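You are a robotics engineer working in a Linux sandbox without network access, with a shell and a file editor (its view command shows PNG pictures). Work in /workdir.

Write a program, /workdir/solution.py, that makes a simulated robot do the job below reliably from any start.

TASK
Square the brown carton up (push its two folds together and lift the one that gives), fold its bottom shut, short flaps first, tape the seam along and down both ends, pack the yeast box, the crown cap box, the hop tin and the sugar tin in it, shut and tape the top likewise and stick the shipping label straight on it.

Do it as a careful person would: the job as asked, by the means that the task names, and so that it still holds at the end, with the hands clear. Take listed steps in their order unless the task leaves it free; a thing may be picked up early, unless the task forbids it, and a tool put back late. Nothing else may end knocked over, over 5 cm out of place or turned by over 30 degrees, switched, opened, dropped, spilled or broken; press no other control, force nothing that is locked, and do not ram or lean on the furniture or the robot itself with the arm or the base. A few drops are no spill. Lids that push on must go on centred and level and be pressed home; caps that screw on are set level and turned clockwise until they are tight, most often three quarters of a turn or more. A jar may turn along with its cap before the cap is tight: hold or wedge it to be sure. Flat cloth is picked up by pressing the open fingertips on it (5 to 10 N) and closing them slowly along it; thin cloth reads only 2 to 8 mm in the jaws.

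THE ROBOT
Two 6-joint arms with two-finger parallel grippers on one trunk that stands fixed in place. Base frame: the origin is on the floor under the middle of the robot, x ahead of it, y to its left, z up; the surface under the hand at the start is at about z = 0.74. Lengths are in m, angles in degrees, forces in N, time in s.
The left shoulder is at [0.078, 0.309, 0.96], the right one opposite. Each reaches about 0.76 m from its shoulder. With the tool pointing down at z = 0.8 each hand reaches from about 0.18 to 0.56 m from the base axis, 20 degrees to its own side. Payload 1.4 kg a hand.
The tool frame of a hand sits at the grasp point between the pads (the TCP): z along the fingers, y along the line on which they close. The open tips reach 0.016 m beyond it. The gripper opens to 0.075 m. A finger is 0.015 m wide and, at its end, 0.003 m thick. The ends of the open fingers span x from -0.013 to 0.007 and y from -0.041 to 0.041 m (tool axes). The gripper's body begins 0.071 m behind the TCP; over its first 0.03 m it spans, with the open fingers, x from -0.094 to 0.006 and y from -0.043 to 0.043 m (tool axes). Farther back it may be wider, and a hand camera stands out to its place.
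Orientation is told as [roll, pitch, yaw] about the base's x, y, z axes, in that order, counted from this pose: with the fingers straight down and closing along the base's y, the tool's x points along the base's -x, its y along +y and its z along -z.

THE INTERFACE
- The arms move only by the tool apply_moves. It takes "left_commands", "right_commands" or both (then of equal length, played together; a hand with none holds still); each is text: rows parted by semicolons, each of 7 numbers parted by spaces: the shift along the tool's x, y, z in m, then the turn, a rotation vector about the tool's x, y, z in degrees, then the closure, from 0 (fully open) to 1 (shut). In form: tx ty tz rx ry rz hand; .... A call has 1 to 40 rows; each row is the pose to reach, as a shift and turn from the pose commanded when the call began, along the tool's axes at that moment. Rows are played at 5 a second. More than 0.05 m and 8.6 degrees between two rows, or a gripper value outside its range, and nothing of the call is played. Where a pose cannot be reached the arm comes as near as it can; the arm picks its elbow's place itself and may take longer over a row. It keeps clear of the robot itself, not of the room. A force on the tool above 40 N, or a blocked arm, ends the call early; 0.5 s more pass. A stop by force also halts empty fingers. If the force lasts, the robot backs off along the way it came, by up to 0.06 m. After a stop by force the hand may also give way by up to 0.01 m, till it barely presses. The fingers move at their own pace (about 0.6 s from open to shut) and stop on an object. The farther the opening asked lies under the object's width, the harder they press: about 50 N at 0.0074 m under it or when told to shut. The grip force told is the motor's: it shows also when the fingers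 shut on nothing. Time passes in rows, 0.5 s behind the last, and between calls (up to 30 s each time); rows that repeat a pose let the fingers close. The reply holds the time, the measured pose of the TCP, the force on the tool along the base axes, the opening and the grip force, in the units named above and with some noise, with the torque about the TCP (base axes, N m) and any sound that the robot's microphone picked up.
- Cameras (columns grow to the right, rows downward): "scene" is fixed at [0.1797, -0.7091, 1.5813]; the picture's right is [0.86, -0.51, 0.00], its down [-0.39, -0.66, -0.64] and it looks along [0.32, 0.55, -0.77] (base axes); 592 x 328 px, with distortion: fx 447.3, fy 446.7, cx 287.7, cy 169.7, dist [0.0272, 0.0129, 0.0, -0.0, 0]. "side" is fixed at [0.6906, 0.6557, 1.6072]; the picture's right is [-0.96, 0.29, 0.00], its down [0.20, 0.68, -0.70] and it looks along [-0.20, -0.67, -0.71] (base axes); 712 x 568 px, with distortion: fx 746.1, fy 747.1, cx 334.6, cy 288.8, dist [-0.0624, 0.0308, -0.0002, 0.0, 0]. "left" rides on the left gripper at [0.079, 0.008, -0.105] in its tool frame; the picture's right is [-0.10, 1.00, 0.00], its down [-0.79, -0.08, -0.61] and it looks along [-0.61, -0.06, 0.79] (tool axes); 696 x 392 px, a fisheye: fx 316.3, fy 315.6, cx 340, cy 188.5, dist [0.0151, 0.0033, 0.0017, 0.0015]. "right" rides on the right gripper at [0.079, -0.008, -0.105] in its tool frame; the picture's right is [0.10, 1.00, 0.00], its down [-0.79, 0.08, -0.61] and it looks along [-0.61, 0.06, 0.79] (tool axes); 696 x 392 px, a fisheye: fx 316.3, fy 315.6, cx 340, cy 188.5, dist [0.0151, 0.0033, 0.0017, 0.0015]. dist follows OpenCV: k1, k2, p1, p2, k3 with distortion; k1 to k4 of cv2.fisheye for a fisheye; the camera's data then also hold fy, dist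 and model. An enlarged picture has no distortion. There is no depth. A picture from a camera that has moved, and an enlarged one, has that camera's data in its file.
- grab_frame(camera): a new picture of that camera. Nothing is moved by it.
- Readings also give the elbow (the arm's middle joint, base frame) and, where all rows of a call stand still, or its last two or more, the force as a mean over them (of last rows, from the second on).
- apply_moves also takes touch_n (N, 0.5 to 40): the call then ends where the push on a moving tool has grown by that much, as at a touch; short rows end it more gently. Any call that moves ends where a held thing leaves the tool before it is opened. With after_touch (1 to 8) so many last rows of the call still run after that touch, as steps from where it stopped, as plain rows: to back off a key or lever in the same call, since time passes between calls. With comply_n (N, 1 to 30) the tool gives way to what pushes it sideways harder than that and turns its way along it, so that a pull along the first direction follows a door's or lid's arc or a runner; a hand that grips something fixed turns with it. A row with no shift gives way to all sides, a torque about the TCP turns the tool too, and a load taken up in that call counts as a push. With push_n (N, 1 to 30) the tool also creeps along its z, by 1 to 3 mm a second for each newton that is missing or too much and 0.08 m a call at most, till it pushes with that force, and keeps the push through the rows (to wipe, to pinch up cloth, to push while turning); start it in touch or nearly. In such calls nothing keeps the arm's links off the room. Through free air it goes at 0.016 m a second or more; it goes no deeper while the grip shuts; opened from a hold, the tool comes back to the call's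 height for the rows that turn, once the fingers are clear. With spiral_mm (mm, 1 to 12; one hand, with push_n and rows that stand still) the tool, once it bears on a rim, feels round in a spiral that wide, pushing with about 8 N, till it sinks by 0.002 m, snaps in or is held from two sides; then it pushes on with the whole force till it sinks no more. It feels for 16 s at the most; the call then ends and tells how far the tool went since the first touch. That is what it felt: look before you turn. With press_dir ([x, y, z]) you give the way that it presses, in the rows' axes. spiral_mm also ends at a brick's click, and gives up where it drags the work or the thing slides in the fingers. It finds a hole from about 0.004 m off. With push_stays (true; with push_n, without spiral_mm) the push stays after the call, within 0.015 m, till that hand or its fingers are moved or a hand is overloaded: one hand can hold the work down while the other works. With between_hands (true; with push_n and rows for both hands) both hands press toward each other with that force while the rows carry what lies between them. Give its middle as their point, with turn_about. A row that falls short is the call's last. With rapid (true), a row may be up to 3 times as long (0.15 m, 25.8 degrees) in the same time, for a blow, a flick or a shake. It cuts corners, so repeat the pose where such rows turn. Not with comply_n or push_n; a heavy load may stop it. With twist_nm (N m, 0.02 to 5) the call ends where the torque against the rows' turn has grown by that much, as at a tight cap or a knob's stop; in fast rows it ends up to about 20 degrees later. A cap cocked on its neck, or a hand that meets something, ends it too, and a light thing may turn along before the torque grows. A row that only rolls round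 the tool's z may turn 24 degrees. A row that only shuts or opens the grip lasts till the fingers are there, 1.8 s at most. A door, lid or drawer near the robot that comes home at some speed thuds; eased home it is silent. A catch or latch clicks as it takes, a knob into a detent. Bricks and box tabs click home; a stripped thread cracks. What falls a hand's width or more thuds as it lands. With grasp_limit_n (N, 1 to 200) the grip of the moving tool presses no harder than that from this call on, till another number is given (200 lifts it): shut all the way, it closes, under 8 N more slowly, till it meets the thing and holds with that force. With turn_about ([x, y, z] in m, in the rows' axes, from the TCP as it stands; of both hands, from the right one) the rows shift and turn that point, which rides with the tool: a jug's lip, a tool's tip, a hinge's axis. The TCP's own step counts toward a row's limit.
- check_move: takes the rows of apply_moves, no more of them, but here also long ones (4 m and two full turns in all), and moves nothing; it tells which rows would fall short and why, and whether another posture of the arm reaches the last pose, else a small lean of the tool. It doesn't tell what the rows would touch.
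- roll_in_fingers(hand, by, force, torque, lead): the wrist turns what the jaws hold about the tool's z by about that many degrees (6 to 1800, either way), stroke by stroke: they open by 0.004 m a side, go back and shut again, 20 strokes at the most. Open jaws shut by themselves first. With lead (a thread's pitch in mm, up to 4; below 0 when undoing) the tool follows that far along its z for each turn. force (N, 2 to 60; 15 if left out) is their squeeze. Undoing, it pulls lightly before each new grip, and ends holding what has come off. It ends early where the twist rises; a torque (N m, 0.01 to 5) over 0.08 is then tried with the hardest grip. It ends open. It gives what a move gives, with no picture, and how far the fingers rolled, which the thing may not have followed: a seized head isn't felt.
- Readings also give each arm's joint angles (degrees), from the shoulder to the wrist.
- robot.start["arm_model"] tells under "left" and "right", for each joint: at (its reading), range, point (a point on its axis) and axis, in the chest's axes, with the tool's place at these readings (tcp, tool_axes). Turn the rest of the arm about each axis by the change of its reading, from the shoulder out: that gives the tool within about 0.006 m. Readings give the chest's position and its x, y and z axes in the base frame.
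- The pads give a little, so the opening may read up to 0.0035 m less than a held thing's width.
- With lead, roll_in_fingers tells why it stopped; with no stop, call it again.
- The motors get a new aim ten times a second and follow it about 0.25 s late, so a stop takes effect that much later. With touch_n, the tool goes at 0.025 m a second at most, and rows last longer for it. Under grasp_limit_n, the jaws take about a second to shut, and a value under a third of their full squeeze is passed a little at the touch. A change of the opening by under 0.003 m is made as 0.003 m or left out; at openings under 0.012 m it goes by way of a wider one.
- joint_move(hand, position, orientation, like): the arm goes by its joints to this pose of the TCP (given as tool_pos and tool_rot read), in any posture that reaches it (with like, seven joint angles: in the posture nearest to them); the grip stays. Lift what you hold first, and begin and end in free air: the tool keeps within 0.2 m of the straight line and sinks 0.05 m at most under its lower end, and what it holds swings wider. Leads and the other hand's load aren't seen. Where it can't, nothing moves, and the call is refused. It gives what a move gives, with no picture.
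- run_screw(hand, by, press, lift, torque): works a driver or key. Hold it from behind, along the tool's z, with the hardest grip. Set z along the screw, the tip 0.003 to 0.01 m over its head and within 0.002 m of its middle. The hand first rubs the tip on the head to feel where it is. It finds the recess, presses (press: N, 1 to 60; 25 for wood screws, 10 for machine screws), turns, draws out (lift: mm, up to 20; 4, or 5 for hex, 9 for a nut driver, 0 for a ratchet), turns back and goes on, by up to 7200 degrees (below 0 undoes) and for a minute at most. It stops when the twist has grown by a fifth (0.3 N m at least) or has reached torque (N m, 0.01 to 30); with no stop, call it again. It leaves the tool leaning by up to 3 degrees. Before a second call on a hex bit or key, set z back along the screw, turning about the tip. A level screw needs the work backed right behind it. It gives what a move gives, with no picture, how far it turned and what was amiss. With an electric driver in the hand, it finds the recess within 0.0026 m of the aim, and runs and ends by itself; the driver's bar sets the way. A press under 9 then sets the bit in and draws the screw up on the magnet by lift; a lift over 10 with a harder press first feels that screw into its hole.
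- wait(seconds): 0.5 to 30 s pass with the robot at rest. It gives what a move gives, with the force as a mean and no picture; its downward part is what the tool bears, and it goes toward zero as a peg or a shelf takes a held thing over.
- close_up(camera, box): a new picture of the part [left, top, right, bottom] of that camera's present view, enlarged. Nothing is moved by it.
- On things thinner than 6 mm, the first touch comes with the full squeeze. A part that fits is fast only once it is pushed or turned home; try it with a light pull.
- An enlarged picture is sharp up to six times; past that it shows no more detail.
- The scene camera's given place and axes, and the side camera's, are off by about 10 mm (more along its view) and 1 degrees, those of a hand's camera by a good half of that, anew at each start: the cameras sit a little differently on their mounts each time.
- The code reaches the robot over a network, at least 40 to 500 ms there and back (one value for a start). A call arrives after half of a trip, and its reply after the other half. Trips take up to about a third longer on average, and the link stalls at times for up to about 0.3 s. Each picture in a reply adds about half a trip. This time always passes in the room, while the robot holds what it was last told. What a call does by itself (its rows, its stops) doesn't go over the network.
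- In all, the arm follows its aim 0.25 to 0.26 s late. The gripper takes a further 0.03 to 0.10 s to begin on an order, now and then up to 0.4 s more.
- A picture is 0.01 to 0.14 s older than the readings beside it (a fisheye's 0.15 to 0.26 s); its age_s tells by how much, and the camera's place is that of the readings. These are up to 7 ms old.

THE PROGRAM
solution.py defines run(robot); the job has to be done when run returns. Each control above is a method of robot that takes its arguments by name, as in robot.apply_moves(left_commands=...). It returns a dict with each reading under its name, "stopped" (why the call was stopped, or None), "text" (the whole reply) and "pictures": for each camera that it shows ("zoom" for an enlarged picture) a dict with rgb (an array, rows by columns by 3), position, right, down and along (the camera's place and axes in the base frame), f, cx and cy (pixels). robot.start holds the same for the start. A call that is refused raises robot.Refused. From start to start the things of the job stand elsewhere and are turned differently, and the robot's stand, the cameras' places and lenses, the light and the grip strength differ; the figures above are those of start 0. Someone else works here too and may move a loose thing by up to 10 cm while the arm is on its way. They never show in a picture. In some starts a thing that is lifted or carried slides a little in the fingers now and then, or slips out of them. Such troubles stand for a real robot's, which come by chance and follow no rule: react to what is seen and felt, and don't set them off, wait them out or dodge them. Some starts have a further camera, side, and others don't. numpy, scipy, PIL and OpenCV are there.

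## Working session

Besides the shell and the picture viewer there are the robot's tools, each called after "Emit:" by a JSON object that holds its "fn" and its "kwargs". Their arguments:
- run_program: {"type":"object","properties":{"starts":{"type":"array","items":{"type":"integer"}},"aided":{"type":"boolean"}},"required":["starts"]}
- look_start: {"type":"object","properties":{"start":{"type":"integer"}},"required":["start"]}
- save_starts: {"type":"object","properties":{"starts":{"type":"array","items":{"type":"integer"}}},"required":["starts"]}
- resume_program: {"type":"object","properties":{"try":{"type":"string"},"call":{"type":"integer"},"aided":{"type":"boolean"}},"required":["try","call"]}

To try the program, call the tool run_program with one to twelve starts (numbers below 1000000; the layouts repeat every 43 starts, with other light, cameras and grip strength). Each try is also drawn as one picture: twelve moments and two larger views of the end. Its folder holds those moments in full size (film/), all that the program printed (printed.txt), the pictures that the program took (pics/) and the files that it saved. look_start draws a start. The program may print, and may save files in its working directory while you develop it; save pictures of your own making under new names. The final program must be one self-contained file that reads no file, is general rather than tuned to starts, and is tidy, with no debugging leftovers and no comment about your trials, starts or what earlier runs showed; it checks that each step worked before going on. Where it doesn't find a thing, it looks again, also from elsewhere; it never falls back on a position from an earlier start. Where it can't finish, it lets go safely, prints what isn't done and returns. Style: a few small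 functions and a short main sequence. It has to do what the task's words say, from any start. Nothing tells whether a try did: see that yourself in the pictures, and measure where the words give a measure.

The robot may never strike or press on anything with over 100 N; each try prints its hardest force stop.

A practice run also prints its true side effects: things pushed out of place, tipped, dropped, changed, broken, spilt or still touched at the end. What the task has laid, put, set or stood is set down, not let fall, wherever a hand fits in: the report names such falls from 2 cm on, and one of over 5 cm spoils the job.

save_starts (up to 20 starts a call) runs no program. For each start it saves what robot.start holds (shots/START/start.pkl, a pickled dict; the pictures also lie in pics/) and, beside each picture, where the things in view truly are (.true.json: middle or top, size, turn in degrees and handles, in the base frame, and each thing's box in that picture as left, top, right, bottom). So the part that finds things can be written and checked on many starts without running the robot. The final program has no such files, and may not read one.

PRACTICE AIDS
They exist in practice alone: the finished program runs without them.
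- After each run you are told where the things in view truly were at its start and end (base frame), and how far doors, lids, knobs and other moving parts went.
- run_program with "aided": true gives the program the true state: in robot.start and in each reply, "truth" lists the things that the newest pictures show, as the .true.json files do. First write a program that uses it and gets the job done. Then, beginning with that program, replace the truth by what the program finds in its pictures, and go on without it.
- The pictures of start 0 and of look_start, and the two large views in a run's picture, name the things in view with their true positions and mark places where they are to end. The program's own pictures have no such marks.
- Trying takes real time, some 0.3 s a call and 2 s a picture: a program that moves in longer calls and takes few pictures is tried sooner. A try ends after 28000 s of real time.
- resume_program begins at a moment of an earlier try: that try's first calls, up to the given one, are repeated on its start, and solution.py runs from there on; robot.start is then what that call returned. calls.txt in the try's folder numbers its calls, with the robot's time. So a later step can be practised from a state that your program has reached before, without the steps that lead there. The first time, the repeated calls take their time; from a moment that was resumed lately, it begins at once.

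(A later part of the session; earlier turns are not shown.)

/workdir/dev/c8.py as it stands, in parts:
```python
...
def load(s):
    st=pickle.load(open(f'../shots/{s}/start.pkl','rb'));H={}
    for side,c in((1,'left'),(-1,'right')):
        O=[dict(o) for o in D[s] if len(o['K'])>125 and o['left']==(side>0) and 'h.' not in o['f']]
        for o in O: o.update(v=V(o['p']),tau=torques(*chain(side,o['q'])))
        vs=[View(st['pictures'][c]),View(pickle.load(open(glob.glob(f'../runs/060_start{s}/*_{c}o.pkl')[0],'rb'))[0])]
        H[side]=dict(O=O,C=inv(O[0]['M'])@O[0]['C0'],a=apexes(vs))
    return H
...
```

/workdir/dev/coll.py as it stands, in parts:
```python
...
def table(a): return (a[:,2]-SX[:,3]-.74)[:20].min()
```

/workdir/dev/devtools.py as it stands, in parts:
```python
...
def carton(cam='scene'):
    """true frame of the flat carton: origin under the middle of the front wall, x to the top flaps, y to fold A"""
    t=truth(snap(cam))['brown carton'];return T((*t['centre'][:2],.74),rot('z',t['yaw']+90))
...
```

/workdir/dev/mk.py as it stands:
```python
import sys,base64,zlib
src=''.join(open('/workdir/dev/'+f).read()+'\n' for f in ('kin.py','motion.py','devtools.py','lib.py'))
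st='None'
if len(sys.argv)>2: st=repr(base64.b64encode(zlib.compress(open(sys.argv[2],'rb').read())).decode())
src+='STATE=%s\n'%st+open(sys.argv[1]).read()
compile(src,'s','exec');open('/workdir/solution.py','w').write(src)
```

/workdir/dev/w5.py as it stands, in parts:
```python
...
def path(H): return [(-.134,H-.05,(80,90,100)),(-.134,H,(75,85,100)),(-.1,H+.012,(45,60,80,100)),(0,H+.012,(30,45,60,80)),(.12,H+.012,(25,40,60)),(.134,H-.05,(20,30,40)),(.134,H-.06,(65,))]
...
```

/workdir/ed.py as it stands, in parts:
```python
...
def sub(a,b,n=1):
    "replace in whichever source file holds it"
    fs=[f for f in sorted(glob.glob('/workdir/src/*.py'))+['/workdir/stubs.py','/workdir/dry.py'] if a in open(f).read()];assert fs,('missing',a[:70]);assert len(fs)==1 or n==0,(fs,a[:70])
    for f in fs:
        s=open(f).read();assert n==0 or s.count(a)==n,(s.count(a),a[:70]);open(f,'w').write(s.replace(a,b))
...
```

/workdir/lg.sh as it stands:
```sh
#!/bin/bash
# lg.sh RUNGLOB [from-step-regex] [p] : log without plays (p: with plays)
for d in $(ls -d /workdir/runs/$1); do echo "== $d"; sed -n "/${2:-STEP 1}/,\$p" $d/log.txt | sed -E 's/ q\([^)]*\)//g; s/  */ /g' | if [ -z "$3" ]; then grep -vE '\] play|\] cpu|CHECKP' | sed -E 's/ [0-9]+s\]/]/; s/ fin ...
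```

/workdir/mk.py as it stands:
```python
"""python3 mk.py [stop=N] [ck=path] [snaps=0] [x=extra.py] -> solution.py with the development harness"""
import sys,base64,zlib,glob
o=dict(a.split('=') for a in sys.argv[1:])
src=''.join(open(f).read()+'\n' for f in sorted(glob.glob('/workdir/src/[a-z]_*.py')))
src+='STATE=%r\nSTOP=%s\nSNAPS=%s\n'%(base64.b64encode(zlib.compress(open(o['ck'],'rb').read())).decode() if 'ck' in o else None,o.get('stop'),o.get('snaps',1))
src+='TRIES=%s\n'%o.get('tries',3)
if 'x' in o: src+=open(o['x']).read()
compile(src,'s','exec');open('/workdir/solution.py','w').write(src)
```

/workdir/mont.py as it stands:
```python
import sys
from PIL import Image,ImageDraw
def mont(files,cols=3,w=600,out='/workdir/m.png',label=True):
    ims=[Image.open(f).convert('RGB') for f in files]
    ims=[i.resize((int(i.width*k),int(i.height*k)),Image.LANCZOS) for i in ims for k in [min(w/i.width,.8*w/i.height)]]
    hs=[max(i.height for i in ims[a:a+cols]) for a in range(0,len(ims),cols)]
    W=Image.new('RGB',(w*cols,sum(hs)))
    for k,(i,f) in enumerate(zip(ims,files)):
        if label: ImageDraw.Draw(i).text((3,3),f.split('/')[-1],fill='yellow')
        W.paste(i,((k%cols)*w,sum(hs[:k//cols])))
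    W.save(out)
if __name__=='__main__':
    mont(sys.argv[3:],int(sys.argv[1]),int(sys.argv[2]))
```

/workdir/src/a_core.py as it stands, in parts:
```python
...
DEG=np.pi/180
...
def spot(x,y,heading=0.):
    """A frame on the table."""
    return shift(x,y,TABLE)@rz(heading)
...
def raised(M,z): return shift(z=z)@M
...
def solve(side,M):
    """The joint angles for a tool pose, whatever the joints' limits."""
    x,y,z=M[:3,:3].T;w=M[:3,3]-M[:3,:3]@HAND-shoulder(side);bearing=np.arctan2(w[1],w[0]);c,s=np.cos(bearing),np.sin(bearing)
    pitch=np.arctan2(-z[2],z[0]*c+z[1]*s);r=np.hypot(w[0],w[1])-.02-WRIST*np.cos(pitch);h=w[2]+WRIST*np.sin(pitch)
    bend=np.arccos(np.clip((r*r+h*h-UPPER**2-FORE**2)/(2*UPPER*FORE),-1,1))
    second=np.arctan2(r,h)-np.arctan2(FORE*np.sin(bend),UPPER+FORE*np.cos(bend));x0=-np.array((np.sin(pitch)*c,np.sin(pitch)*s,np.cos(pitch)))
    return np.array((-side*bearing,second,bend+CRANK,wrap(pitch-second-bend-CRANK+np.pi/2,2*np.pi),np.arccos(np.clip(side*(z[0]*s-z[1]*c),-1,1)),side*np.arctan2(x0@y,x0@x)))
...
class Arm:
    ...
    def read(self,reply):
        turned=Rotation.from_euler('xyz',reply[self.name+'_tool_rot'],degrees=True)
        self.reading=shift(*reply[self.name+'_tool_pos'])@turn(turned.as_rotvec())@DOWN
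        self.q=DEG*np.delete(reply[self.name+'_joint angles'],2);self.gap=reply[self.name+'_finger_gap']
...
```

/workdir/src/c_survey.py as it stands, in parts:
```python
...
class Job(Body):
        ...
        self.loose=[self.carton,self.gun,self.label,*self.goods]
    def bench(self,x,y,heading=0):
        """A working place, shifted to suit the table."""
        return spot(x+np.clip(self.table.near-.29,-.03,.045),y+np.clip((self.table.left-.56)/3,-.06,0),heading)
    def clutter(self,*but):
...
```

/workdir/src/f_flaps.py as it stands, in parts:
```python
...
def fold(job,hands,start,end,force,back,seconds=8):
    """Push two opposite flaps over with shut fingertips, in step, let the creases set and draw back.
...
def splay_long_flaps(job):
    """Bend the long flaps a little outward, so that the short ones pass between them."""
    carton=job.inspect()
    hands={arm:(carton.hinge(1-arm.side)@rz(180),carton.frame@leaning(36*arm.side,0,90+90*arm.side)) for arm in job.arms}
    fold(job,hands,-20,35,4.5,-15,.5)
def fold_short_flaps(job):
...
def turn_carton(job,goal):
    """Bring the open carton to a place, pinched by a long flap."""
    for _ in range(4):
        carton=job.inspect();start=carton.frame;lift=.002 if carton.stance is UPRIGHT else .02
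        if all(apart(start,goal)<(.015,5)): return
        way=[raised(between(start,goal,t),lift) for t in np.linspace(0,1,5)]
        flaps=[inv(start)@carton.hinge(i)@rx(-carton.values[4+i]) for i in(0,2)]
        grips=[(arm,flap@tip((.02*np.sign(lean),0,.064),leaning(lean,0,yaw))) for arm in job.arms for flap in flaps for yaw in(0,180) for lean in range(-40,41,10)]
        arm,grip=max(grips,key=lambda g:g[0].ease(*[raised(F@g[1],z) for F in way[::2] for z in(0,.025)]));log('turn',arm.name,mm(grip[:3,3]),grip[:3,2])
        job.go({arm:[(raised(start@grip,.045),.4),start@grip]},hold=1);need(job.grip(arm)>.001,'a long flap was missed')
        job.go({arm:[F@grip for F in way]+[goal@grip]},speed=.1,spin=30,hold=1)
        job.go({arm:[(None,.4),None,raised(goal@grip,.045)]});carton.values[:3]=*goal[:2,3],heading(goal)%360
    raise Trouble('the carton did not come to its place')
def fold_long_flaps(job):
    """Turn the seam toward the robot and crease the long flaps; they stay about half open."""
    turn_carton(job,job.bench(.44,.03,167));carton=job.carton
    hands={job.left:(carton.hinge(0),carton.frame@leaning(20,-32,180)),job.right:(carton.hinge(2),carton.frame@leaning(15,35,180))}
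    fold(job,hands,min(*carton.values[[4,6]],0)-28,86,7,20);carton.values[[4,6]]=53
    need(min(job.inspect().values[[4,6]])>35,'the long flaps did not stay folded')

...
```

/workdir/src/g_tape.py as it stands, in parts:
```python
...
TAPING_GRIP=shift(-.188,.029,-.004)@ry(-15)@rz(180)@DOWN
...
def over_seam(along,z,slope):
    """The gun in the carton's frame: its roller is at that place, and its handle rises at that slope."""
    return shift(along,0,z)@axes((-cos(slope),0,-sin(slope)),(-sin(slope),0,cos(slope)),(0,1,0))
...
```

```bash
cd /workdir; ./lg.sh '064_start28' 'STEP 6' p | head -60; ./lg.sh '064_start12' 'STEP 6' p | head -60
```

```text
== /workdir/runs/064_start28
[218 412s] STEP 6 tape_seam
[218 412s] park [ 0.53 -0.4 45. ] 0.05393398282201792
[219 417s] play 13 R (514 -568 855) e(1 1 2) 1deg F(-4 3 0) g60.1
[220 417s] find tape gun [0.57] 0.54 (704 -577) (8) moved (-1 4) ERR (2 5) 3 
[221 419s] play 7 R (514 -575 767) e(2 -1 4) 0deg F(0 0 0) g60.1
[222 421s] play 3 {'grasp_limit_n': 200} R (514 -574 767) e(3 0 4) 0deg F(1 -1 1) g21.7
[223 421s] snap s223_tape_seam_gripped lbf96 lw88
[224 424s] play 10 R (511 -574 858) e(-18 6 -31) 6deg F(0 1 -4) g21.7
[225 424s] snap s225_tape_seam_lifted lbf96
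[226 427s] play 8 R (375 -516 786) e(-11 -3 -9) 3deg F(-1 1 -3) g21.7
[227 429s] play 6 R (378 -515 769) e(2 -1 5) 1deg F(-1 0 2) g21.7
[228 431s] play 6 R (375 -513 859) e(-1 1 -4) 0deg F(0 0 0) g59.8
[229 431s] find tape gun [0.67] 0.67 (530 -404) (46) moved (0 -4) ERR (0 3) 2 
[230 434s] play 9 L (290 261 1069) e(0 2 -1) 0deg F(0 -1 -1) g75.0 R (292 -258 1068) e(2 2 -2) 1deg F(1 -1 -1) g74.7
[233 434s] find carton [0.75] 0.75 (485 -25) (165 92 53 95 55 95) moved (0 1) ERR (1 -1) -1 bbf53 bw92 fbf53 lbf96 lw88 rbf95
[234 438s] play 10 L (402 -3 995) e(-2 0 -2) 1deg F(0 -1 2) g71.0
[235 443s] play 18 L (393 2 938) e(40 -34 72) 16deg F(-1 0 22) g41.8
[237 443s] find carton [0.67] 0.67 (481 -26) (166 92 91 95 91 93) moved (-4 -1) ERR (-1 -1) -0 bbf90 bw92 fbf90 lbf96 lw88 rbf95
[238 451s] play 29 R (378 -517 858) e(1 1 3) 0deg F(0 2 0) g59.8
[239 451s] find tape gun [0.36] 0.36 (532 -410) (43) moved (2 -6) ERR (2 -3) -1 
[240 454s] play 7 R (377 -519 767) e(1 0 2) 1deg F(0 -1 0) g59.8
[241 456s] play 3 {'grasp_limit_n': 200} R (376 -518 766) e(0 0 1) 0deg F(0 1 1) g21.7
[242 456s] snap s242_tape_seam_gripped bbf90 bw92 fbf90 ftf2 lbf96 lw88 rbf95
[243 459s] play 9 R (377 -519 862) e(-7 -3 -17) 3deg F(0 0 -5) g21.7
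[244 459s] snap s244_tape_seam_lifted bbf90 bw92 fbf90 ftf2 lbf96 lw88 rbf95
[245 468s] play 40 R (470 -182 1130) e(-14 -3 -32) 9deg F(-7 1 -10) g21.7
[246 471s] play 11 R (644 -62 1058) e(-5 1 -53) 11deg F(4 2 -3) g21.7
[247 471s] snap s247_tape_seam_far bbf90 bw92 fbf90 ftf2 lbf96 lw88 rbf95
[248 471s] snap s248_tape_seam_far bbf90 bw92 fbf90 ftf2 lbf96 lw88 rbf95
[249 474s] play 5 R (618 -59 1102) e(4 -5 -7) 2deg F(5 0 0) g21.7
[249 474s] roller (-143 -4 -17) []
[250 476s] play 8 R (634 -59 1086) e(59 -27 -1) 21deg F(9 -2 -3) g21.7 heard: rip
[250 476s] roller (-157 -10 -33) ['rip']
[251 478s] play 6 R (633 -59 1116) e(56 -28 -14) 18deg F(5 -2 -4) g21.7 heard: rip
[251 478s] roller (-153 -17 -3) ['rip']
[252 481s] play 12 R (604 -64 1169) e(32 -20 13) 13deg F(-9 -4 -9) g21.7 heard: rip
[252 481s] roller (-190 2 61) ['rip']
[253 484s] play 13 R (531 -38 1175) e(-1 -2 26) 5deg F(-4 -1 -2) g21.7 heard: snap
[253 484s] roller (-48 5 56) ['snap']
[254 484s] snap s254_tape_seam_top bbf90 bw92 fbf90 ftf2 lbf96 lw88 rbf95
[255 487s] play 8 L (385 11 956) e(2 -1 -3) 0deg F(2 -1 0) g41.5
[256 489s] play 4 L (444 80 975) e(0 1 2) 0deg F(-6 2 -4) g0.0
[257 492s] play 10 L (497 47 940) e(13 -14 55) 10deg F(-2 1 13) g0.0
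[258 497s] play 26 R (235 22 1047) e(-9 -12 -36) 8deg F(0 -1 -6) g21.7
[258 497s] roller (154 52 -40) []
[258 497s] TROUBLE the tape did not stick to the seam
[259 497s] snap s259_tape_seam_trouble bbf90 bw92 fbf54 lbf96 lw88 rbf95 rw88
[260 506s] play 36 R (376 -521 788) e(-9 -4 -10) 4deg F(0 -1 -4) g21.7
[261 508s] play 6 R (376 -521 768) e(1 -2 2) 1deg F(0 0 0) g21.7
[262 510s] play 6 R (374 -519 862) e(-2 0 -3) 0deg F(0 0 0) g59.8
[263 510s] find tape gun [0.4] 0.44 (532 -416) (43) moved (1 -6) ERR (0 -2) -0 
[264 513s] play 5 {'grasp_limit_n': 200} L (497 44 952) e(-1 -3 11) 2deg F(-3 2 2) g14.9 R (375 -519 863) e(0 0 1) 0deg F(0 1 0) g74.7
[265 515s] play 9 L (494 58 1036) e(0 0 -3) 0deg F(5 -2 1) g14.9 R (371 -525 1037) e(3 -1 -2) 1deg F(5 -6 3) g74.7
[268 522s] play 11 L (271 299 1020) e(1 -1 0) 1deg F(0 0 1) g74.7 R (272 -300 1021) e(1 0 1) 1deg F(0 -1 2) g74.7
[271 524s] play 4 L (379 359 1001) e(-1 -1 1) 0deg F(-2 -1 -1) g74.7 R (376 -358 998) e(-4 3 -2) 1deg F(-2 0 0) g74.7
[274 527s] play 7 L (361 240 1057) e(1 0 -2) 1deg F(1 1 -1) g74.7 R (360 -241 1058) e(0 -1 -3) 0deg F(0 0 -1) g74.7
[277 530s] play 7 L (291 260 1072) e(1 0 2) 1deg F(0 0 1) g74.7 R (292 -260 1072) e(2 0 2) 0deg F(1 1 0) g74.7
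[280 530s] find carton [0.67] 0.75 (484 -22) (166 92 53 95 55 93) moved (2 4) ERR (1 1) -0 bbf53 bw92 fbf53 lbf96 lw88 rbf95
[280 530s] find tape gun [0.66] 0.69 (534 -413) (43) moved (2 3) ERR (2 2) 0 
== /workdir/runs/064_start12
[164 308s] STEP 6 tape_seam
[164 308s] park [ 0.49 -0.28 45. ] 0.025301515190164853
[165 312s] play 11 R (452 -420 857) e(1 -1 5) 1deg F(0 0 1) g59.7
[166 312s] find tape gun [0.69] 0.69 (642 -433) (5) moved (0 1) ERR (-2 1) 0 
[167 314s] play 7 R (451 -421 766) e(0 0 3) 1deg F(0 0 2) g59.7
[168 316s] play 3 {'grasp_limit_n': 200} R (450 -421 765) e(-1 0 2) 0deg F(0 0 1) g21.9
[169 316s] snap s169_tape_seam_gripped bbf53 lbf96
[170 319s] play 10 R (449 -420 861) e(-22 5 -26) 6deg F(-1 0 -4) g21.9
[171 319s] snap s171_tape_seam_lifted bbf53 lbf96 lw88
[172 322s] play 8 R (336 -395 785) e(-11 -4 -7) 4deg F(-1 0 -4) g21.9
[173 324s] play 6 R (336 -396 765) e(0 -2 2) 0deg F(0 1 0) g21.9
[174 327s] play 6 R (333 -393 860) e(-2 1 -3) 0deg F(0 0 -1) g59.7
[175 327s] find tape gun [0.71] 0.71 (490 -280) (45) moved (0 0) ERR (-1 3) 0 
[176 329s] play 7 L (291 260 1070) e(1 1 0) 0deg F(1 0 0) g75.0 R (290 -260 1069) e(0 0 -1) 0deg F(0 -1 -2) g74.7
[179 329s] find carton [0.71] 0.71 (440 21) (165 90 54 98 54 99) moved (-1 1) ERR (-1 3) -1 bbf53 bw92 fbf53 lbf96 lw88
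[180 333s] play 10 L (360 45 998) e(0 2 1) 0deg F(0 0 1) g71.1
[181 337s] play 17 L (351 49 940) e(41 -32 60) 15deg F(-3 1 20) g41.7
[183 337s] find carton [0.61] 0.61 (440 22) (167 93 93 98 95 102) moved (-1 1) ERR (0 4) 1 bbf90 bw92 fbf90 lbf96 lw88 rbf96
[184 346s] play 29 R (339 -395 856) e(0 -1 1) 0deg F(1 -1 0) g59.7
[185 346s] find tape gun [0.57] 0.57 (490 -283) (45) moved (-1 -3) ERR (-2 0) -0 
[186 349s] play 7 R (336 -395 766) e(0 0 1) 0deg F(0 0 1) g59.7
[187 350s] play 3 {'grasp_limit_n': 200} R (335 -395 765) e(-1 0 0) 0deg F(1 0 1) g21.9
[188 350s] snap s188_tape_seam_gripped bbf90 bw92 fbf90 lbf96 lw88 rbf96
[189 353s] play 9 R (336 -395 864) e(-11 -3 -13) 4deg F(0 0 -6) g21.9
[190 353s] snap s190_tape_seam_lifted bbf90 bw92 fbf90 lbf96 lw88 rbf96
[191 362s] play 40 R (464 -154 1133) e(-10 -4 -28) 8deg F(-7 0 -10) g21.9
[192 365s] play 10 R (609 -11 1070) e(1 0 -42) 8deg F(13 3 1) g21.9
[193 365s] snap s193_tape_seam_far bbf90 bw92 fbf90 lbf96 lw88 rbf96 rw88
[194 365s] snap s194_tape_seam_far bbf90 bw92 fbf90 lbf96 lw88 rbf96 rw88
[195 368s] play 5 R (582 -12 1073) e(7 -9 -38) 6deg F(6 1 -3) g21.9
[195 368s] roller (-139 6 -46) []
[196 370s] play 9 R (584 -6 1074) e(57 -23 -6) 18deg F(5 -3 -4) g21.9 heard: rip
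[196 370s] roller (-131 1 -44) ['rip']
[197 372s] play 6 R (584 -7 1117) e(59 -24 -12) 17deg F(2 -3 -6) g21.9 heard: rip
[197 372s] roller (-131 3 -1) ['rip']
[198 375s] play 13 R (533 5 1134) e(-1 -2 -22) 5deg F(2 0 -1) g21.9 heard: rip
[198 375s] roller (-104 -4 15) ['rip']
[199 379s] play 13 R (495 14 1131) e(10 0 34) 8deg F(5 0 6) g21.9 heard: rip, rip
[199 379s] roller (-58 -1 13) ['rip', 'rip']
[200 379s] snap s200_tape_seam_top bbf90 bw92 fbf90 lbf96 lw88 rbf96
[201 381s] play 7 L (343 59 957) e(1 0 -3) 0deg F(4 -4 -1) g41.4
[202 383s] play 4 L (399 127 976) e(-1 0 2) 1deg F(-9 2 -4) g0.0
[203 385s] play 9 L (453 97 942) e(6 -13 46) 8deg F(1 0 16) g0.0
[204 391s] play 27 R (211 78 1084) e(9 1 37) 7deg F(1 0 4) g21.9 heard: rip, rip, rip, rip, rip
[204 391s] roller (113 3 10) ['rip', 'rip', 'rip', 'rip', 'rip']
[205 394s] play 11 R (159 91 1048) e(-4 -3 -32) 6deg F(1 0 -3) g21.9
[205 394s] roller (152 1 -13) []
[206 396s] play 4 R (179 88 1047) e(-8 -1 -36) 7deg F(0 1 0) g21.9
[206 396s] roller (133 -3 -15) []
[207 397s] play 4 R (180 86 1046) e(-23 9 -31) 9deg F(-3 -1 -3) g21.9 L (451 97 941) e(26 -22 57) 13deg F(1 0 17) g0.0 heard: rip
[208 400s] play 9 R (181 87 1022) e(-37 21 -23) 13deg F(-7 2 -1) g21.9 heard: rip
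[208 400s] roller (127 0 -37) ['rip']
[209 400s] snap s209_tape_seam_near bbf90 bw92 fbf90 lbf96 lw88 rbf96 rw88
[210 402s] play 6 R (203 80 1033) e(-36 17 -34) 13deg F(-6 4 -5) g21.9
[210 402s] roller (126 4 -46) []
[211 404s] play 7 R (226 73 1045) e(-37 14 -45) 14deg F(-8 1 -6) g21.9 heard: snap, rip, snap
[211 404s] roller (122 9 -47) ['snap', 'rip', 'snap']
[212 407s] play 8 R (183 87 1138) e(-2 0 -41) 7deg F(0 -2 -6) g21.9 L (454 95 942) e(8 -16 49) 8deg F(1 0 16) g0.0
[213 410s] play 14 R (296 -196 1120) e(-14 -3 -20) 7deg F(1 2 -4) g21.9
```

```bash
cd /workdir; grep -E '^\[(24[3-9]|25[0-8]) .*play' runs/064_start28/log.txt | cut -c1-220; grep -E '^\[(19[1-9]|20[0-9]|21[0-2]) .*play' runs/064_start12/log.txt | cut -c1-220; cd runs/064_start28; python3 ../../mont.py 3 520 s244* s247* s248* s254* s259* ../064_start12/s193*
```

```text
[243 459s]   play 9  R (377 -519 862) e(-7 -3 -17) 3deg F(0 0 -5) g21.7 q(-45 32 96 58 76 90)
[245 468s]   play 40  R (470 -182 1130) e(-14 -3 -32) 9deg F(-7 1 -10) g21.7 q(2 5 86 47 39 -69)
[246 471s]   play 11  R (644 -62 1058) e(-5 1 -53) 11deg F(4 2 -3) g21.7 q(10 66 16 39 30 -24)
[249 474s]   play 5  R (618 -59 1102) e(4 -5 -7) 2deg F(5 0 0) g21.7 q(11 55 26 42 30 -33)
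[250 476s]   play 8  R (634 -59 1086) e(59 -27 -1) 21deg F(9 -2 -3) g21.7 q(10 59 22 39 31 -31) heard: rip
[251 478s]   play 6  R (633 -59 1116) e(56 -28 -14) 18deg F(5 -2 -4) g21.7 q(10 59 18 39 32 -25) heard: rip
[252 481s]   play 12  R (604 -64 1169) e(32 -20 13) 13deg F(-9 -4 -9) g21.7 q(12 37 48 26 38 -40) heard: rip
[253 484s]   play 13  R (531 -38 1175) e(-1 -2 26) 5deg F(-4 -1 -2) g21.7 q(16 34 44 46 36 -31) heard: snap
[255 487s]   play 8  L (385 11 956) e(2 -1 -3) 0deg F(2 -1 0) g41.5 q(46 18 91 42 106 26)
[256 489s]   play 4  L (444 80 975) e(0 1 2) 0deg F(-6 2 -4) g0.0 q(24 38 55 75 74 10)
[257 492s]   play 10  L (497 47 940) e(13 -14 55) 10deg F(-2 1 13) g0.0 q(25 61 22 84 74 11)
[258 497s]   play 26  R (235 22 1047) e(-9 -12 -36) 8deg F(0 -1 -6) g21.7 q(61 -22 132 12 84 -45)
[191 362s]   play 40  R (464 -154 1133) e(-10 -4 -28) 8deg F(-7 0 -10) g21.9 q(6 6 78 53 38 -71)
[192 365s]   play 10  R (609 -11 1070) e(1 0 -42) 8deg F(13 3 1) g21.9 q(16 47 45 25 32 -27)
[195 368s]   play 5  R (582 -12 1073) e(7 -9 -38) 6deg F(6 1 -3) g21.9 q(17 36 63 15 34 -27)
[196 370s]   play 9  R (584 -6 1074) e(57 -23 -6) 18deg F(5 -3 -4) g21.9 q(17 39 58 19 33 -26) heard: rip
[197 372s]   play 6  R (584 -7 1117) e(59 -24 -12) 17deg F(2 -3 -6) g21.9 q(17 44 39 34 33 -26) heard: rip
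[198 375s]   play 13  R (533 5 1134) e(-1 -2 -22) 5deg F(2 0 -1) g21.9 q(20 25 69 16 37 -28) heard: rip
[199 379s]   play 13  R (495 14 1131) e(10 0 34) 8deg F(5 0 6) g21.9 q(23 18 77 15 39 -26) heard: rip, rip
[201 381s]   play 7  L (343 59 957) e(1 0 -3) 0deg F(4 -4 -1) g41.4 q(44 5 106 41 106 26)
[202 383s]   play 4  L (399 127 976) e(-1 0 2) 1deg F(-9 2 -4) g0.0 q(18 25 76 70 73 7)
[203 385s]   play 9  L (453 97 942) e(6 -13 46) 8deg F(1 0 16) g0.0 q(20 42 57 73 73 8)
[204 391s]   play 27  R (211 78 1084) e(9 1 37) 7deg F(1 0 4) g21.9 q(78 -20 134 -16 101 -45) heard: rip, rip, rip, rip, rip
[205 394s]   play 11  R (159 91 1048) e(-4 -3 -32) 6deg F(1 0 -3) g21.9 q(91 -15 141 -28 115 -49)
[206 396s]   play 4  R (179 88 1047) e(-8 -1 -36) 7deg F(0 1 0) g21.9 q(86 -16 142 -29 108 -49)
[207 397s]   play 4  R (180 86 1046) e(-23 9 -31) 9deg F(-3 -1 -3) g21.9 q(87 -16 142 -30 110 -50) L (451 97 941) e(26 -22 57) 13deg F(1 0 17) g0.0 q(20 42 57 74 73 8) heard: rip
[208 400s]   play 9  R (181 87 1022) e(-37 21 -23) 13deg F(-7 2 -1) g21.9 q(87 -12 146 -38 111 -50) heard: rip
[210 402s]   play 6  R (203 80 1033) e(-36 17 -34) 13deg F(-6 4 -5) g21.9 q(80 -16 143 -28 103 -42)
[211 404s]   play 7  R (226 73 1045) e(-37 14 -45) 14deg F(-8 1 -6) g21.9 q(73 -18 139 -20 95 -37) heard: snap, rip, snap
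[212 407s]   play 8  R (183 87 1138) e(-2 0 -41) 7deg F(0 -2 -6) g21.9 q(80 -20 118 2 100 -31) L (454 95 942) e(8 -16 49) 8deg F(1 0 16) g0.0 q(20 42 57 73 73 9)
```

View /workdir/m.png

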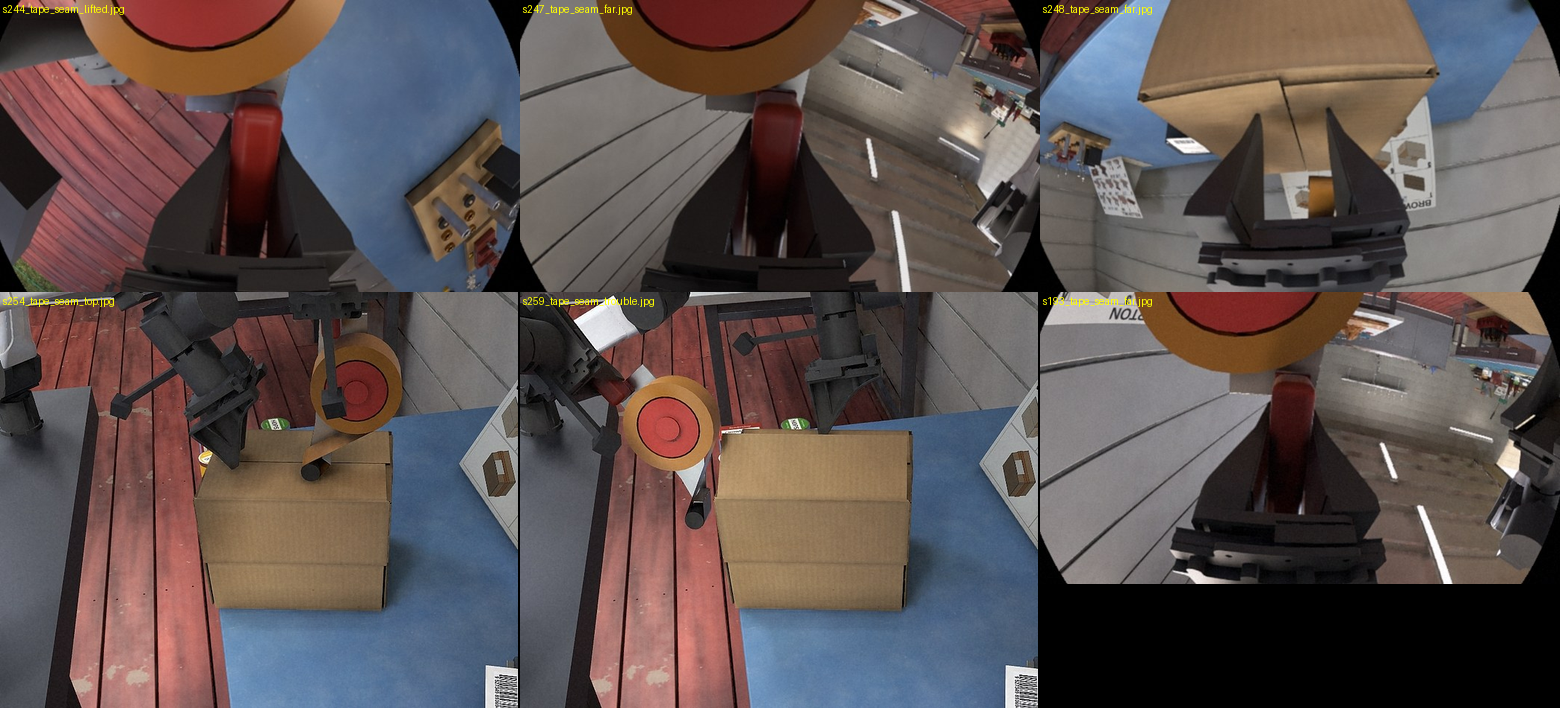

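```bash
cd /workdir; cat stubs.py; python3 - <<'E'
import pickle,numpy as np
L=pickle.load(open('layouts.pkl','rb'))
print(L[0] if isinstance(L,list) else L[0])
print(sorted((round(L[s]['table'][0],2),round(L[s]['table'][2],2),s) for s in range(43)) if 'table' in L[0] else '')
E
```

```text
N['need']=lambda c,w:c or not any(k in str(w) for k in('no room','no way')) or warn(w,-1)
def obstacles(job,W):
    if not job.table or job.gun_home is None: return {}
    o={'card':tuple(a[:1] for a in job.clutter()),'feeder':job.label.feeder()}
    if job.carton.stance is not N['FLAT'] and 'fold_' not in N['Dev'].step: o['carton']=job.carton.shape(job.carton.values)
    if job.gun.grip is None: o['gun']=job.gun.shape(job.gun.values)
    o.update({g.name:g.shape(g.values) for g in job.goods if g in job.loose})
    return o
N['obstacles']=obstacles
if not LOOK:
    class V:
        def __init__(s,picture,pose,arm=None,q=None): s.pose,s.arm,s.q=pose,arm,q
        def see(s,c,p): return np.zeros(len(p))
    N['View']=V
    def calibrate(job,views,carton): carton.values=np.r_[W['flat'],2,0,0,0,0];return 1
    def find(thing,views,table=None):
        if thing.values is None: thing.values=np.array(W[thing.name.replace('tape ','')],float)
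        return True
    N['Thing'].find=find;N.update(calibrate=calibrate,table_edges=lambda v:N['Table'](*np.subtract(W['edges'],.01)))
    grip=N['Body'].grip
    def fake_grip(job,arm,limit=200):
        grip(job,arm,limit);return .051 if limit==20 else .02 if N['Dev'].step in('tape_seam','return_gun') else .008
    N['Body'].grip=fake_grip
    rake=N['rake']
    def counted(job,good): warn('rake '+good.name,1);rake(job,good)
    N['rake']=counted
    store=N['store']
    def stored(job,good):
        store(job,good);warn('store '+good.name[:5],'%d,%d,%d'%(*good.values[:2]*100,good.values[2]))
    if 'v' in __import__('sys').argv: N['store']=stored
{'flat': array([ 0.45046628, -0.21745684, 15.        ]), 'yeast box': array([4.03e-01, 9.60e-02, 1.09e+02]), 'crown cap box': array([0.374, 0.231, 2.   ]), 'hop tin': array([ 5.13e-01,  7.80e-02, -1.51e+02]), 'sugar tin': array([  0.54 ,   0.176, 166.   ]), 'label': array([ 0.676, -0.417, 19.   ]), 'edges': (0.2, 0.6699999999999999, 0.37000000000000005), 'gun': array([ 0.54447262, -0.633536  ,  5.        ])}
```

```bash
cd /workdir; python3 - <<'E'
import pickle,numpy as np
L=pickle.load(open('layouts.pkl','rb'))
print(' '.join('%d:%.2f,%.2f'%(s,a,b) for a,b,s in sorted((L[s]['edges'][0],L[s]['edges'][2],s) for s in range(43))))
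E
cat off.py | head -40
cat > /tmp/t1.py <<'E'
import sys;sys.path.insert(0,'/workdir')
import os;os.chdir('/tmp/dry')
src=''.join(open('/workdir/src/%s.py'%n).read() for n in 'a_core b_vision c_survey d_goods e_square f_flaps g_tape h_pack'.split())
exec(src)
np.set_printoptions(precision=0,suppress=True,linewidth=200)
for H in(.189,.1055):
  for x,y,h in((.44,.03,167),(.455,.03,167),(.455,-.03,167),(.455,.03,160),(.47,.03,155),(.47,-.03,155),(.47,0,150)):
    F=spot(x,y,h);print(H,x,y,h,*[solve(-1,F@over_seam(a,H+z,s)@TAPING_GRIP)/DEG for a,z,s in((-.165,0,85),(-.14,-.044,85),(-.1,.025,80),(.15,0,35),(.13,-.044,35))])
E
python3 /tmp/t1.py
```

```text
13:0.15,0.42 25:0.15,0.42 8:0.15,0.52 30:0.15,0.52 3:0.15,0.57 39:0.20,0.37 0:0.20,0.37 21:0.20,0.37 18:0.20,0.42 41:0.20,0.42 32:0.20,0.47 10:0.20,0.47 40:0.20,0.47 2:0.20,0.52 7:0.20,0.52 22:0.20,0.52 33:0.20,0.52 34:0.20,0.52 38:0.20,0.52 42:0.25,0.37 24:0.25,0.37 36:0.25,0.37 19:0.25,0.42 4:0.25,0.47 11:0.25,0.47 16:0.25,0.47 17:0.25,0.47 31:0.25,0.47 1:0.25,0.52 15:0.25,0.52 23:0.25,0.52 26:0.25,0.52 29:0.25,0.52 37:0.25,0.57 35:0.30,0.42 27:0.30,0.42 5:0.30,0.47 9:0.30,0.52 14:0.30,0.52 20:0.30,0.52 6:0.30,0.57 12:0.30,0.57 28:0.35,0.42
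"""offline helpers: from off import *"""
import pickle,os,glob,sys
os.makedirs('/tmp/dry',exist_ok=True);os.chdir('/tmp/dry')
import subprocess
exec(''.join(open(f).read()+'\n' for f in sorted(glob.glob('/workdir/src/[a-z]_*.py')))+'STATE=None;STOP=None;SNAPS=0\n',globals())
from PIL import Image,ImageDraw
def rd(p): return sorted(glob.glob('/workdir/runs/'+p))[-1]
def load_job(run,name='00'):
    return thaw(pickle.load(open(sorted(glob.glob(rd(run)+'/ck_%s*.pkl'%name))[-1],'rb'))[1])
def load_views(run,job,lo=0,hi=9999,step=None):
    V=[]
    for f in sorted(glob.glob(rd(run)+'/v*.pkl'),key=lambda f:int(f.split('/v')[-1].split('_')[0])):
        n=int(f.split('/v')[-1].split('_')[0])
        if not lo<=n<=hi: continue
        d=pickle.load(open(f,'rb'))
        if step and d['step']!=step: continue
        p=dict(d['p'],rgb=np.array(Image.open(f[:-3]+'png')));arm=d['arm'] and getattr(job,d['arm'])
        v=View(p,arm.camera(d['q']) if arm else job.scene,arm,d['q']);v.n=n;v.truth={t['name']:t for t in d['truth'] or []};v.tools=d['tools'];v.extra=d;V.append(v)
    return V
def draw(view,shapes=(),crop=None,size=400,ink=None,edges=None,points=None):
    rgb=view.picture['rgb'] if ink is None else np.uint8(np.repeat(view.ink(ink)[...,None],3,2)*200+view.picture['rgb']*.2)
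    H,W=rgb.shape[:2];box=(0,0,W,H)
    if crop is not None:
        c=view.project(np.array(crop[0]));r=view.focal[0]*crop[1]/np.linalg.norm(crop[0]-view.pose[:3,3]);box=(c[0]-r,c[1]-r*.75,c[0]+r,c[1]+r*.75)
    k=size/(box[2]-box[0]);im=Image.fromarray(rgb).transform((size,int((box[3]-box[1])*k)),Image.EXTENT,box,Image.BICUBIC);D=ImageDraw.Draw(im)
    px=lambda p:(p+.5-box[:2])*k
    for shape,col in zip(shapes,('lime','magenta','cyan','yellow')):
        for pose,half in zip(*shape):
            for a,i,j in np.ndindex(3,2,2):
                P=move(pose,(np.roll((0.,2*i-1,2*j-1),a)+np.outer(np.linspace(-1,1,8),np.eye(3)[a]))*half)
                if (move(inv(view.pose),P)[:,2]>0).all(): D.line([tuple(p) for p in px(view.project(P))],fill=col)
    for p in(edges.pixels if edges else [] if points is None else view.project(points)): x,y=px(p);D.ellipse((x-1,y-1,x+1,y+1),fill='red')
    D.text((2,2),'%s %s'%(getattr(view,'n',''),view.arm.name if view.arm else 'scene'),fill='yellow');return im
def sheet(ims,cols,out='/workdir/m.png'):
    w=max(i.width for i in ims);h=max(i.height for i in ims);S=Image.new('RGB',(w*cols,h*-(-len(ims)//cols)))
    for k,i in enumerate(ims): S.paste(i,(k%cols*w,k//cols*h))
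    S.save(out)
0.189 0.44 0.03 167 [ 16.  58.  14.  46.  34. -29.] [ 18.  42.  53.  22.  35. -28.] [ 22.  29.  59.  25.  40. -29.] [ 90. -13. 139. -27. 115. -52.] [ 86.  -8. 146. -39. 111. -53.]
0.189 0.455 0.03 167 [ 16.  59.  14.  45.  33. -29.] [ 17.  48.  43.  26.  35. -28.] [ 21.  33.  52.  28.  39. -29.] [ 87. -12. 139. -27. 112. -52.] [ 83.  -7. 146. -40. 108. -53.]
0.189 0.455 -0.03 167 [ 10.  58.  14.  52.  28. -35.] [ 11.  44.  49.  30.  29. -34.] [ 14.  29.  58.  31.  33. -34.] [ 86. -29. 149. -21. 111. -53.] [ 81. -23. 157. -35. 106. -53.]
0.189 0.455 0.03 160 [ 15.  53.  23.  38.  39. -24.] [ 17.  38.  61.  15.  40. -23.] [ 21.  27.  64.  20.  46. -25.] [ 88.  -2. 129. -28. 120. -51.] [ 85.   2. 137. -39. 117. -52.]
0.189 0.47 0.03 155 [ 14.  48.  33.  31.  43. -22.] [ 16.  37.  63.  12.  44. -21.] [ 21.  26.  65.  18.  51. -23.] [ 86.   6. 122. -27. 123. -50.] [ 83.   9. 129. -38. 120. -51.]
0.189 0.47 -0.03 155 [  8.  44.  40.  32.  37. -26.] [  9.  34.  67.  14.  38. -25.] [ 14.  22.  70.  20.  44. -26.] [ 85.  -8. 134. -27. 122. -51.] [ 81.  -3. 142. -39. 118. -51.]
0.189 0.47 0 150 [ 10.  37.  53.  22.  44. -21.] [ 12.  30.  74.   7.  46. -20.] [ 18.  20.  74.  15.  52. -22.] [ 86.   6. 121. -26. 127. -49.] [ 83.  10. 128. -37. 124. -50.]
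0.1055 0.44 0.03 167 [ 16.  48.  51.  18.  34. -29.] [ 18.  43.  71.   3.  35. -28.] [ 22.  27.  82.   5.  40. -29.] [ 90.   1. 150. -52. 115. -52.] [ 86.  12. 154. -67. 111. -53.]
0.1055 0.455 0.03 167 [ 16.  54.  40.  24.  33. -29.] [ 17.  46.  65.   6.  35. -28.] [ 21.  30.  76.   7.  39. -29.] [ 87.   1. 150. -52. 112. -52.] [ 83.  13. 154. -67. 108. -53.]
0.1055 0.455 -0.03 167 [ 10.  50.  46.  27.  28. -35.] [ 11.  43.  69.  10.  29. -34.] [ 14.  26.  81.  10.  33. -34.] [ 86. -14. 162. -50. 111. -53.] [ 81.   2. 167. -71. 106. -53.]
0.1055 0.455 0.03 160 [ 15.  44.  60.  11.  39. -24.] [ 17.  40.  77.  -3.  40. -23.] [ 21.  25.  85.   1.  46. -25.] [ 88.  10. 139. -50. 120. -51.] [ 85.  19. 143. -63. 117. -52.]
0.1055 0.47 0.03 155 [ 14.  42.  63.   7.  43. -22.] [ 16.  39.  79.  -6.  44. -21.] [ 21.  25.  85.  -1.  51. -23.] [ 86.  16. 131. -47. 123. -50.] [ 83.  24. 135. -59. 120. -51.]
0.1055 0.47 -0.03 155 [  8.  40.  67.   9.  37. -26.] [  9.  36.  83.  -4.  38. -25.] [ 14.  21.  90.   0.  44. -26.] [ 85.   5. 145. -50. 122. -51.] [ 81.  15. 150. -65. 118. -51.]
0.1055 0.47 0 150 [ 10.  35.  74.   2.  44. -21.] [ 12.  33.  88. -11.  46. -20.] [ 18.  20.  93.  -4.  52. -22.] [ 86.  17. 130. -46. 127. -49.] [ 83.  24. 135. -58. 124. -50.]
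```

```bash
cd /workdir; cat ed.py; cat dall.sh; python3 - <<'E'
from ed import *
sub('''    def bench(self,x,y,heading=0):
        """A working place, shifted to suit the table."""
        return spot(x+np.clip(self.table.near-.29,-.03,.045),''','''    def bench(self,x,y,heading=0,farther=.045):
        """A working place, shifted to suit the table."""
        return spot(x+np.clip(self.table.near-.29,-.03,farther),''')
sub("turn_carton(job,job.bench(.44,.03,167))","turn_carton(job,job.bench(.44,.03,159,.015))")
sub("[(raised(start@grip,.045),.4),start@grip]},hold=1)","[(raised(start@grip,.045),.15),start@grip]},hold=1)")
sub("fold(job,hands,-20,35,4.5,-15,.5)","fold(job,hands,-20,35,4.5,-15,.5);carton.values[[4,6]]=-16")
E
python3 mk.py; python3 dry.py 12,28,3 v
```

```text
import glob
def sub(a,b,n=1):
    "replace in whichever source file holds it"
    fs=[f for f in sorted(glob.glob('/workdir/src/*.py'))+['/workdir/stubs.py','/workdir/dry.py'] if a in open(f).read()];assert fs,('missing',a[:70]);assert len(fs)==1 or n==0,(fs,a[:70])
    for f in fs:
        s=open(f).read();assert n==0 or s.count(a)==n,(s.count(a),a[:70]);open(f,'w').write(s.replace(a,b))
def redef(name,text):
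    "replace a top-level function"
    import re
    for f in sorted(glob.glob('/workdir/src/[a-y]_*.py')):
        s=open(f).read();m=re.search(r'^def %s\(.*\n(?:(?: .*)?\n)*?(?=\S|\Z|\n\S)'%name,s,re.M)
        if m: open(f,'w').write(s[:m.start()]+text.lstrip('\n')+s[m.end():]);return
    raise KeyError(name)
#!/bin/bash
# dall.sh [regex of kinds to show] [starts]
cd /workdir; S=${2:-$(seq -s, 0 42)}
A=$(echo $S | tr , '\n' | awk 'NR%2' | paste -sd,); B=$(echo $S | tr , '\n' | awk '!(NR%2)' | paste -sd,)
(python3 dry.py $A > /tmp/d0 & python3 dry.py $B > /tmp/d1; wait)
cat /tmp/d0 /tmp/d1 | python3 -c "
import sys,re,collections
K=collections.defaultdict(list)
for l in sys.stdin:
    m=re.match(r'start (\d+): \d+ calls \d+ s (.*)',l)
    if not m: print(l[:300]);continue
    for w in filter(None,m[2].split('| ')):
        k,v=w.strip().rsplit(' ',1)
        try: K[k].append((float(v),int(m[1])))
        except ValueError: K[w[:150]].append((0,int(m[1])))
for k in sorted(K,key=lambda k:(int(re.match(r'\d+',k)[0]),k)):
    if re.search(sys.argv[1],k): print(k,'n=%d'%len(K[k]),*['%d:%d'%(s,v) for v,s in sorted(K[k])[:6]])
" "${1:-.}"
start 12: 381 calls 713 s 
   1clear_ store hop t 49,46,0 #36
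   2square right table 0 #55 1
   3splay_ left clamp -4 #91 0mm [ 0.51 -0.    0.98] [ 28  58  20  78  58 -55]
   6tape_s left carton -14 #143 16 (14, 7)
   7turn_o left clamp -7 #194 0mm [0.43 0.18 0.99] [-9 36 94 86 20 92]
   7turn_o right clamp -7 #194 0mm [ 0.43 -0.18  0.99] [ -5  36  77  86  15 -71]
   9pack arms 9 #219 1 (29, 29)
   9pack left carton 0 #229 4 (14, 6)
   12tape_s left carton -17 #312 16 (14, 7)
   12tape_s gun-carton 5 #323 7
start 28: 410 calls 782 s 
   1clear_ store crown 39,36,0 #36
   1clear_ store hop t 49,36,0 #44
   1clear_ store sugar 37,27,90 #52
   1clear_ rake yeast box 1 #52
   1clear_ store yeast 46,25,90 #65
   2square right table 1 #84 1
   3splay_ left clamp -16 #120 2mm [ 0.56 -0.05  0.98] [ 30  61  20  60  59 -47]
   3splay_ left carton -1 #120 1 (16, 1)
   4fold_s arms 7 #122 1 (29, 29)
   5fold_l right clamp -7 #139 0mm [ 0.31 -0.04  1.05] [ 58  23  64  86 109 -33]
   5fold_l left clamp -3 #147 0mm [0.5  0.11 1.03] [13 50 25 86 56 -7]
   6tape_s left carton -15 #172 15 (14, 7)
   6tape_s left clamp -4 #189 0mm [0.48 0.05 0.96] [24 58 23 86 72  5]
   7turn_o left limit -27 #216 j6
   7turn_o left clamp -4 #231 0mm [ 0.46 -0.04  1.04] [ 40  49  22  86 105  93]
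   7turn_o right clamp -7 #223 0mm [ 0.48 -0.23  0.99] [-15  43  82  86  20  86]
   7turn_o right limit 0 #224 j4
   8splay_ left clamp -8 #246 1mm [ 0.57 -0.    0.9 ] [ 25  69  20  65  58 -56]
   9pack arms 6 #248 1 (29, 29)
   9pack left clamp -10 #269 1mm [ 0.44 -0.03  0.99] [ 42  52  25  86  82 -47]
   9pack left carton 1 #258 4 (14, 6)
   12tape_s left carton -17 #341 15 (14, 7)
   12tape_s gun-carton 4 #352 7
start 3: 397 calls 735 s 
   1clear_ left beam -9 #30 1
   1clear_ store yeast 38,46,120 #36
   1clear_ store hop t 28,34,0 #44
   1clear_ store sugar 47,46,300 #52
   2square right table 0 #71 1
   2square right gun -9 #71 1 (9, 6)
   6tape_s right beam -12 #147 3
   6tape_s left carton -17 #159 15 (14, 7)
   6tape_s gun-carton 10 #170 7
   7turn_o left clamp -7 #210 0mm [0.4  0.18 0.99] [-10  32 102  86  21  88]
   7turn_o right clamp -7 #210 0mm [ 0.4  -0.18  0.99] [ -6  33  84  86  15 -65]
   7turn_o left beam 3 #216 3
   9pack arms 9 #235 1 (29, 29)
   9pack left carton 0 #245 4 (14, 6)
   12tape_s left carton -14 #328 16 (14, 7)
   12tape_s gun-card 6 #337 8
   12tape_s gun-carton 3 #339 7
   13return right beam -12 #372 6
```

```bash
cd /workdir; grep CHECKPOINT runs/065_start12/log.txt; cat mk.py; python3 mk.py ck=runs/065_start12/ck_10_fold_short_flaps.pkl tries=1
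```

```text
[256 491s] CHECKPOINT 07_turn_over 256
[272 509s] CHECKPOINT 08_splay_long_flaps 272
[330 625s] CHECKPOINT 09_pack 330
[348 655s] CHECKPOINT 10_fold_short_flaps 348
"""python3 mk.py [stop=N] [ck=path] [snaps=0] [x=extra.py] -> solution.py with the development harness"""
import sys,base64,zlib,glob
o=dict(a.split('=') for a in sys.argv[1:])
src=''.join(open(f).read()+'\n' for f in sorted(glob.glob('/workdir/src/[a-z]_*.py')))
src+='STATE=%r\nSTOP=%s\nSNAPS=%s\n'%(base64.b64encode(zlib.compress(open(o['ck'],'rb').read())).decode() if 'ck' in o else None,o.get('stop'),o.get('snaps',1))
src+='TRIES=%s\n'%o.get('tries',3)
if 'x' in o: src+=open(o['x']).read()
compile(src,'s','exec');open('/workdir/solution.py','w').write(src)
```

Emit:
{"fn": "resume_program", "kwargs": {"try": "065_start12", "call": 348, "aided": true}}

```text
start 12: the program ran to its end; ended at 664 s after 8 calls; force stops 0; side effects: none; picture: runs/066_start12/film.png
truly, at the start (base frame, m): brown carton middle [0.48, 0.075, 0.742], turned -90.0 degrees; yeast box middle [0.378, 0.305, 0.755], turned -171.0 degrees; brown carton inside top [0.435, 0.075, 0.828], turned -90.0 degrees; crown cap box middle [0.385, 0.469, 0.76], turned -155.0 degrees; hop tin middle [0.682, 0.282, 0.76], turned -85.0 degrees; sugar tin middle [0.568, 0.294, 0.759], turned 86.0 degrees; shipping label middle [0.665, -0.28, 0.815], turned -90.0 degrees; brown carton back bottom flap middle [0.386, -0.095, 0.752], turned to 0.0 degrees (shut 90.0, open 0.0); brown carton right bottom flap middle [0.39, -0.13, 0.745], turned to -0.0 degrees (shut 90.0, open 0.0); brown carton front bottom flap middle [0.386, 0.075, 0.742], turned to 0.0 degrees (shut 90.0, open 0.0); brown carton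 left bottom flap middle [0.39, 0.11, 0.749], turned to 0.0 degrees (shut 90.0, open 0.0); brown carton back wall middle [0.48, -0.095, 0.752], turned to 178.0 degrees (shut 90.0, open 0.0); brown carton left wall middle [0.48, 0.11, 0.749], turned to 2.0 degrees (shut 90.0, open 0.0); brown carton right wall middle [0.48, -0.13, 0.745], turned to 2.0 degrees (shut 90.0, open 0.0); brown carton back top flap middle [0.574, -0.095, 0.752], turned to 0.0 degrees (shut 90.0, open 0.0); brown carton left top flap middle [0.57, 0.11, 0.749], turned to 0.0 degrees (shut 90.0, open 0.0)
truly, at the end (base frame, m): brown carton middle [0.478, 0.039, 0.792], turned -90.0 degrees; yeast box middle [0.357, 0.035, 0.762], turned 90.0 degrees; crown cap box middle [0.423, 0.031, 0.766], turned 90.0 degrees; hop tin middle [0.359, 0.035, 0.797], turned 126.0 degrees; sugar tin middle [0.421, 0.033, 0.805], turned -109.0 degrees; shipping label middle [0.665, -0.28, 0.815], turned -90.0 degrees; brown carton back top flap middle [0.293, 0.032, 0.884], turned to -16.6 degrees (shut 90.0, open 0.0); brown carton left top flap middle [0.393, 0.115, 0.835], turned to 95.5 degrees (shut 90.0, open 0.0); brown carton back wall middle [0.305, 0.032, 0.792], turned to 92.2 degrees (shut 90.0, open 0.0); brown carton right top flap middle [0.39, -0.043, 0.835], turned to 95.5 degrees (shut 90.0, open 0.0); brown carton left wall middle [0.391, 0.158, 0.792], turned to 87.8 degrees (shut 90.0, open 0.0); brown carton front top flap middle [0.491, 0.039, 0.884], turned to -16.5 degrees (shut 90.0, open 0.0); brown carton back bottom flap middle [0.348, 0.033, 0.742], turned to 90.0 degrees (shut 90.0, open 0.0); brown carton left bottom flap middle [0.393, 0.115, 0.746], turned to 89.8 degrees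 (shut 90.0, open 0.0); brown carton right wall middle [0.392, -0.086, 0.792], turned to 87.8 degrees (shut 90.0, open 0.0); brown carton front bottom flap middle [0.435, 0.039, 0.742], turned to 90.1 degrees (shut 90.0, open 0.0)
truly, parts that move: brown carton back bottom flap turns from 90 (shut) to 0 (open) degrees: 0 at the start, 0 to 90.4 on the way, 90 at the end; brown carton right bottom flap turns from 90 (shut) to 0 (open) degrees: -0 at the start, -0 to 95.8 on the way, 89.8 at the end; brown carton front bottom flap turns from 90 (shut) to 0 (open) degrees: 0 at the start, 0 to 90.3 on the way, 90.1 at the end; brown carton left bottom flap turns from 90 (shut) to 0 (open) degrees: 0 at the start, 0 to 95.6 on the way, 89.8 at the end; brown carton back wall turns from 90 (shut) to 0 (open) degrees: 178 at the start, 92.2 to 178 on the way, 92.2 at the end; brown carton left wall turns from 90 (shut) to 0 (open) degrees: 2 at the start, 2 to 87.8 on the way, 87.8 at the end; brown carton right wall turns from 90 (shut) to 0 (open) degrees: 2 at the start, 2 to 87.8 on the way, 87.8 at the end; brown carton back top flap turns from 90 (shut) to 0 (open) degrees: 0 at the start, -35.6 to 0 on the way, -16.6 at the end
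```

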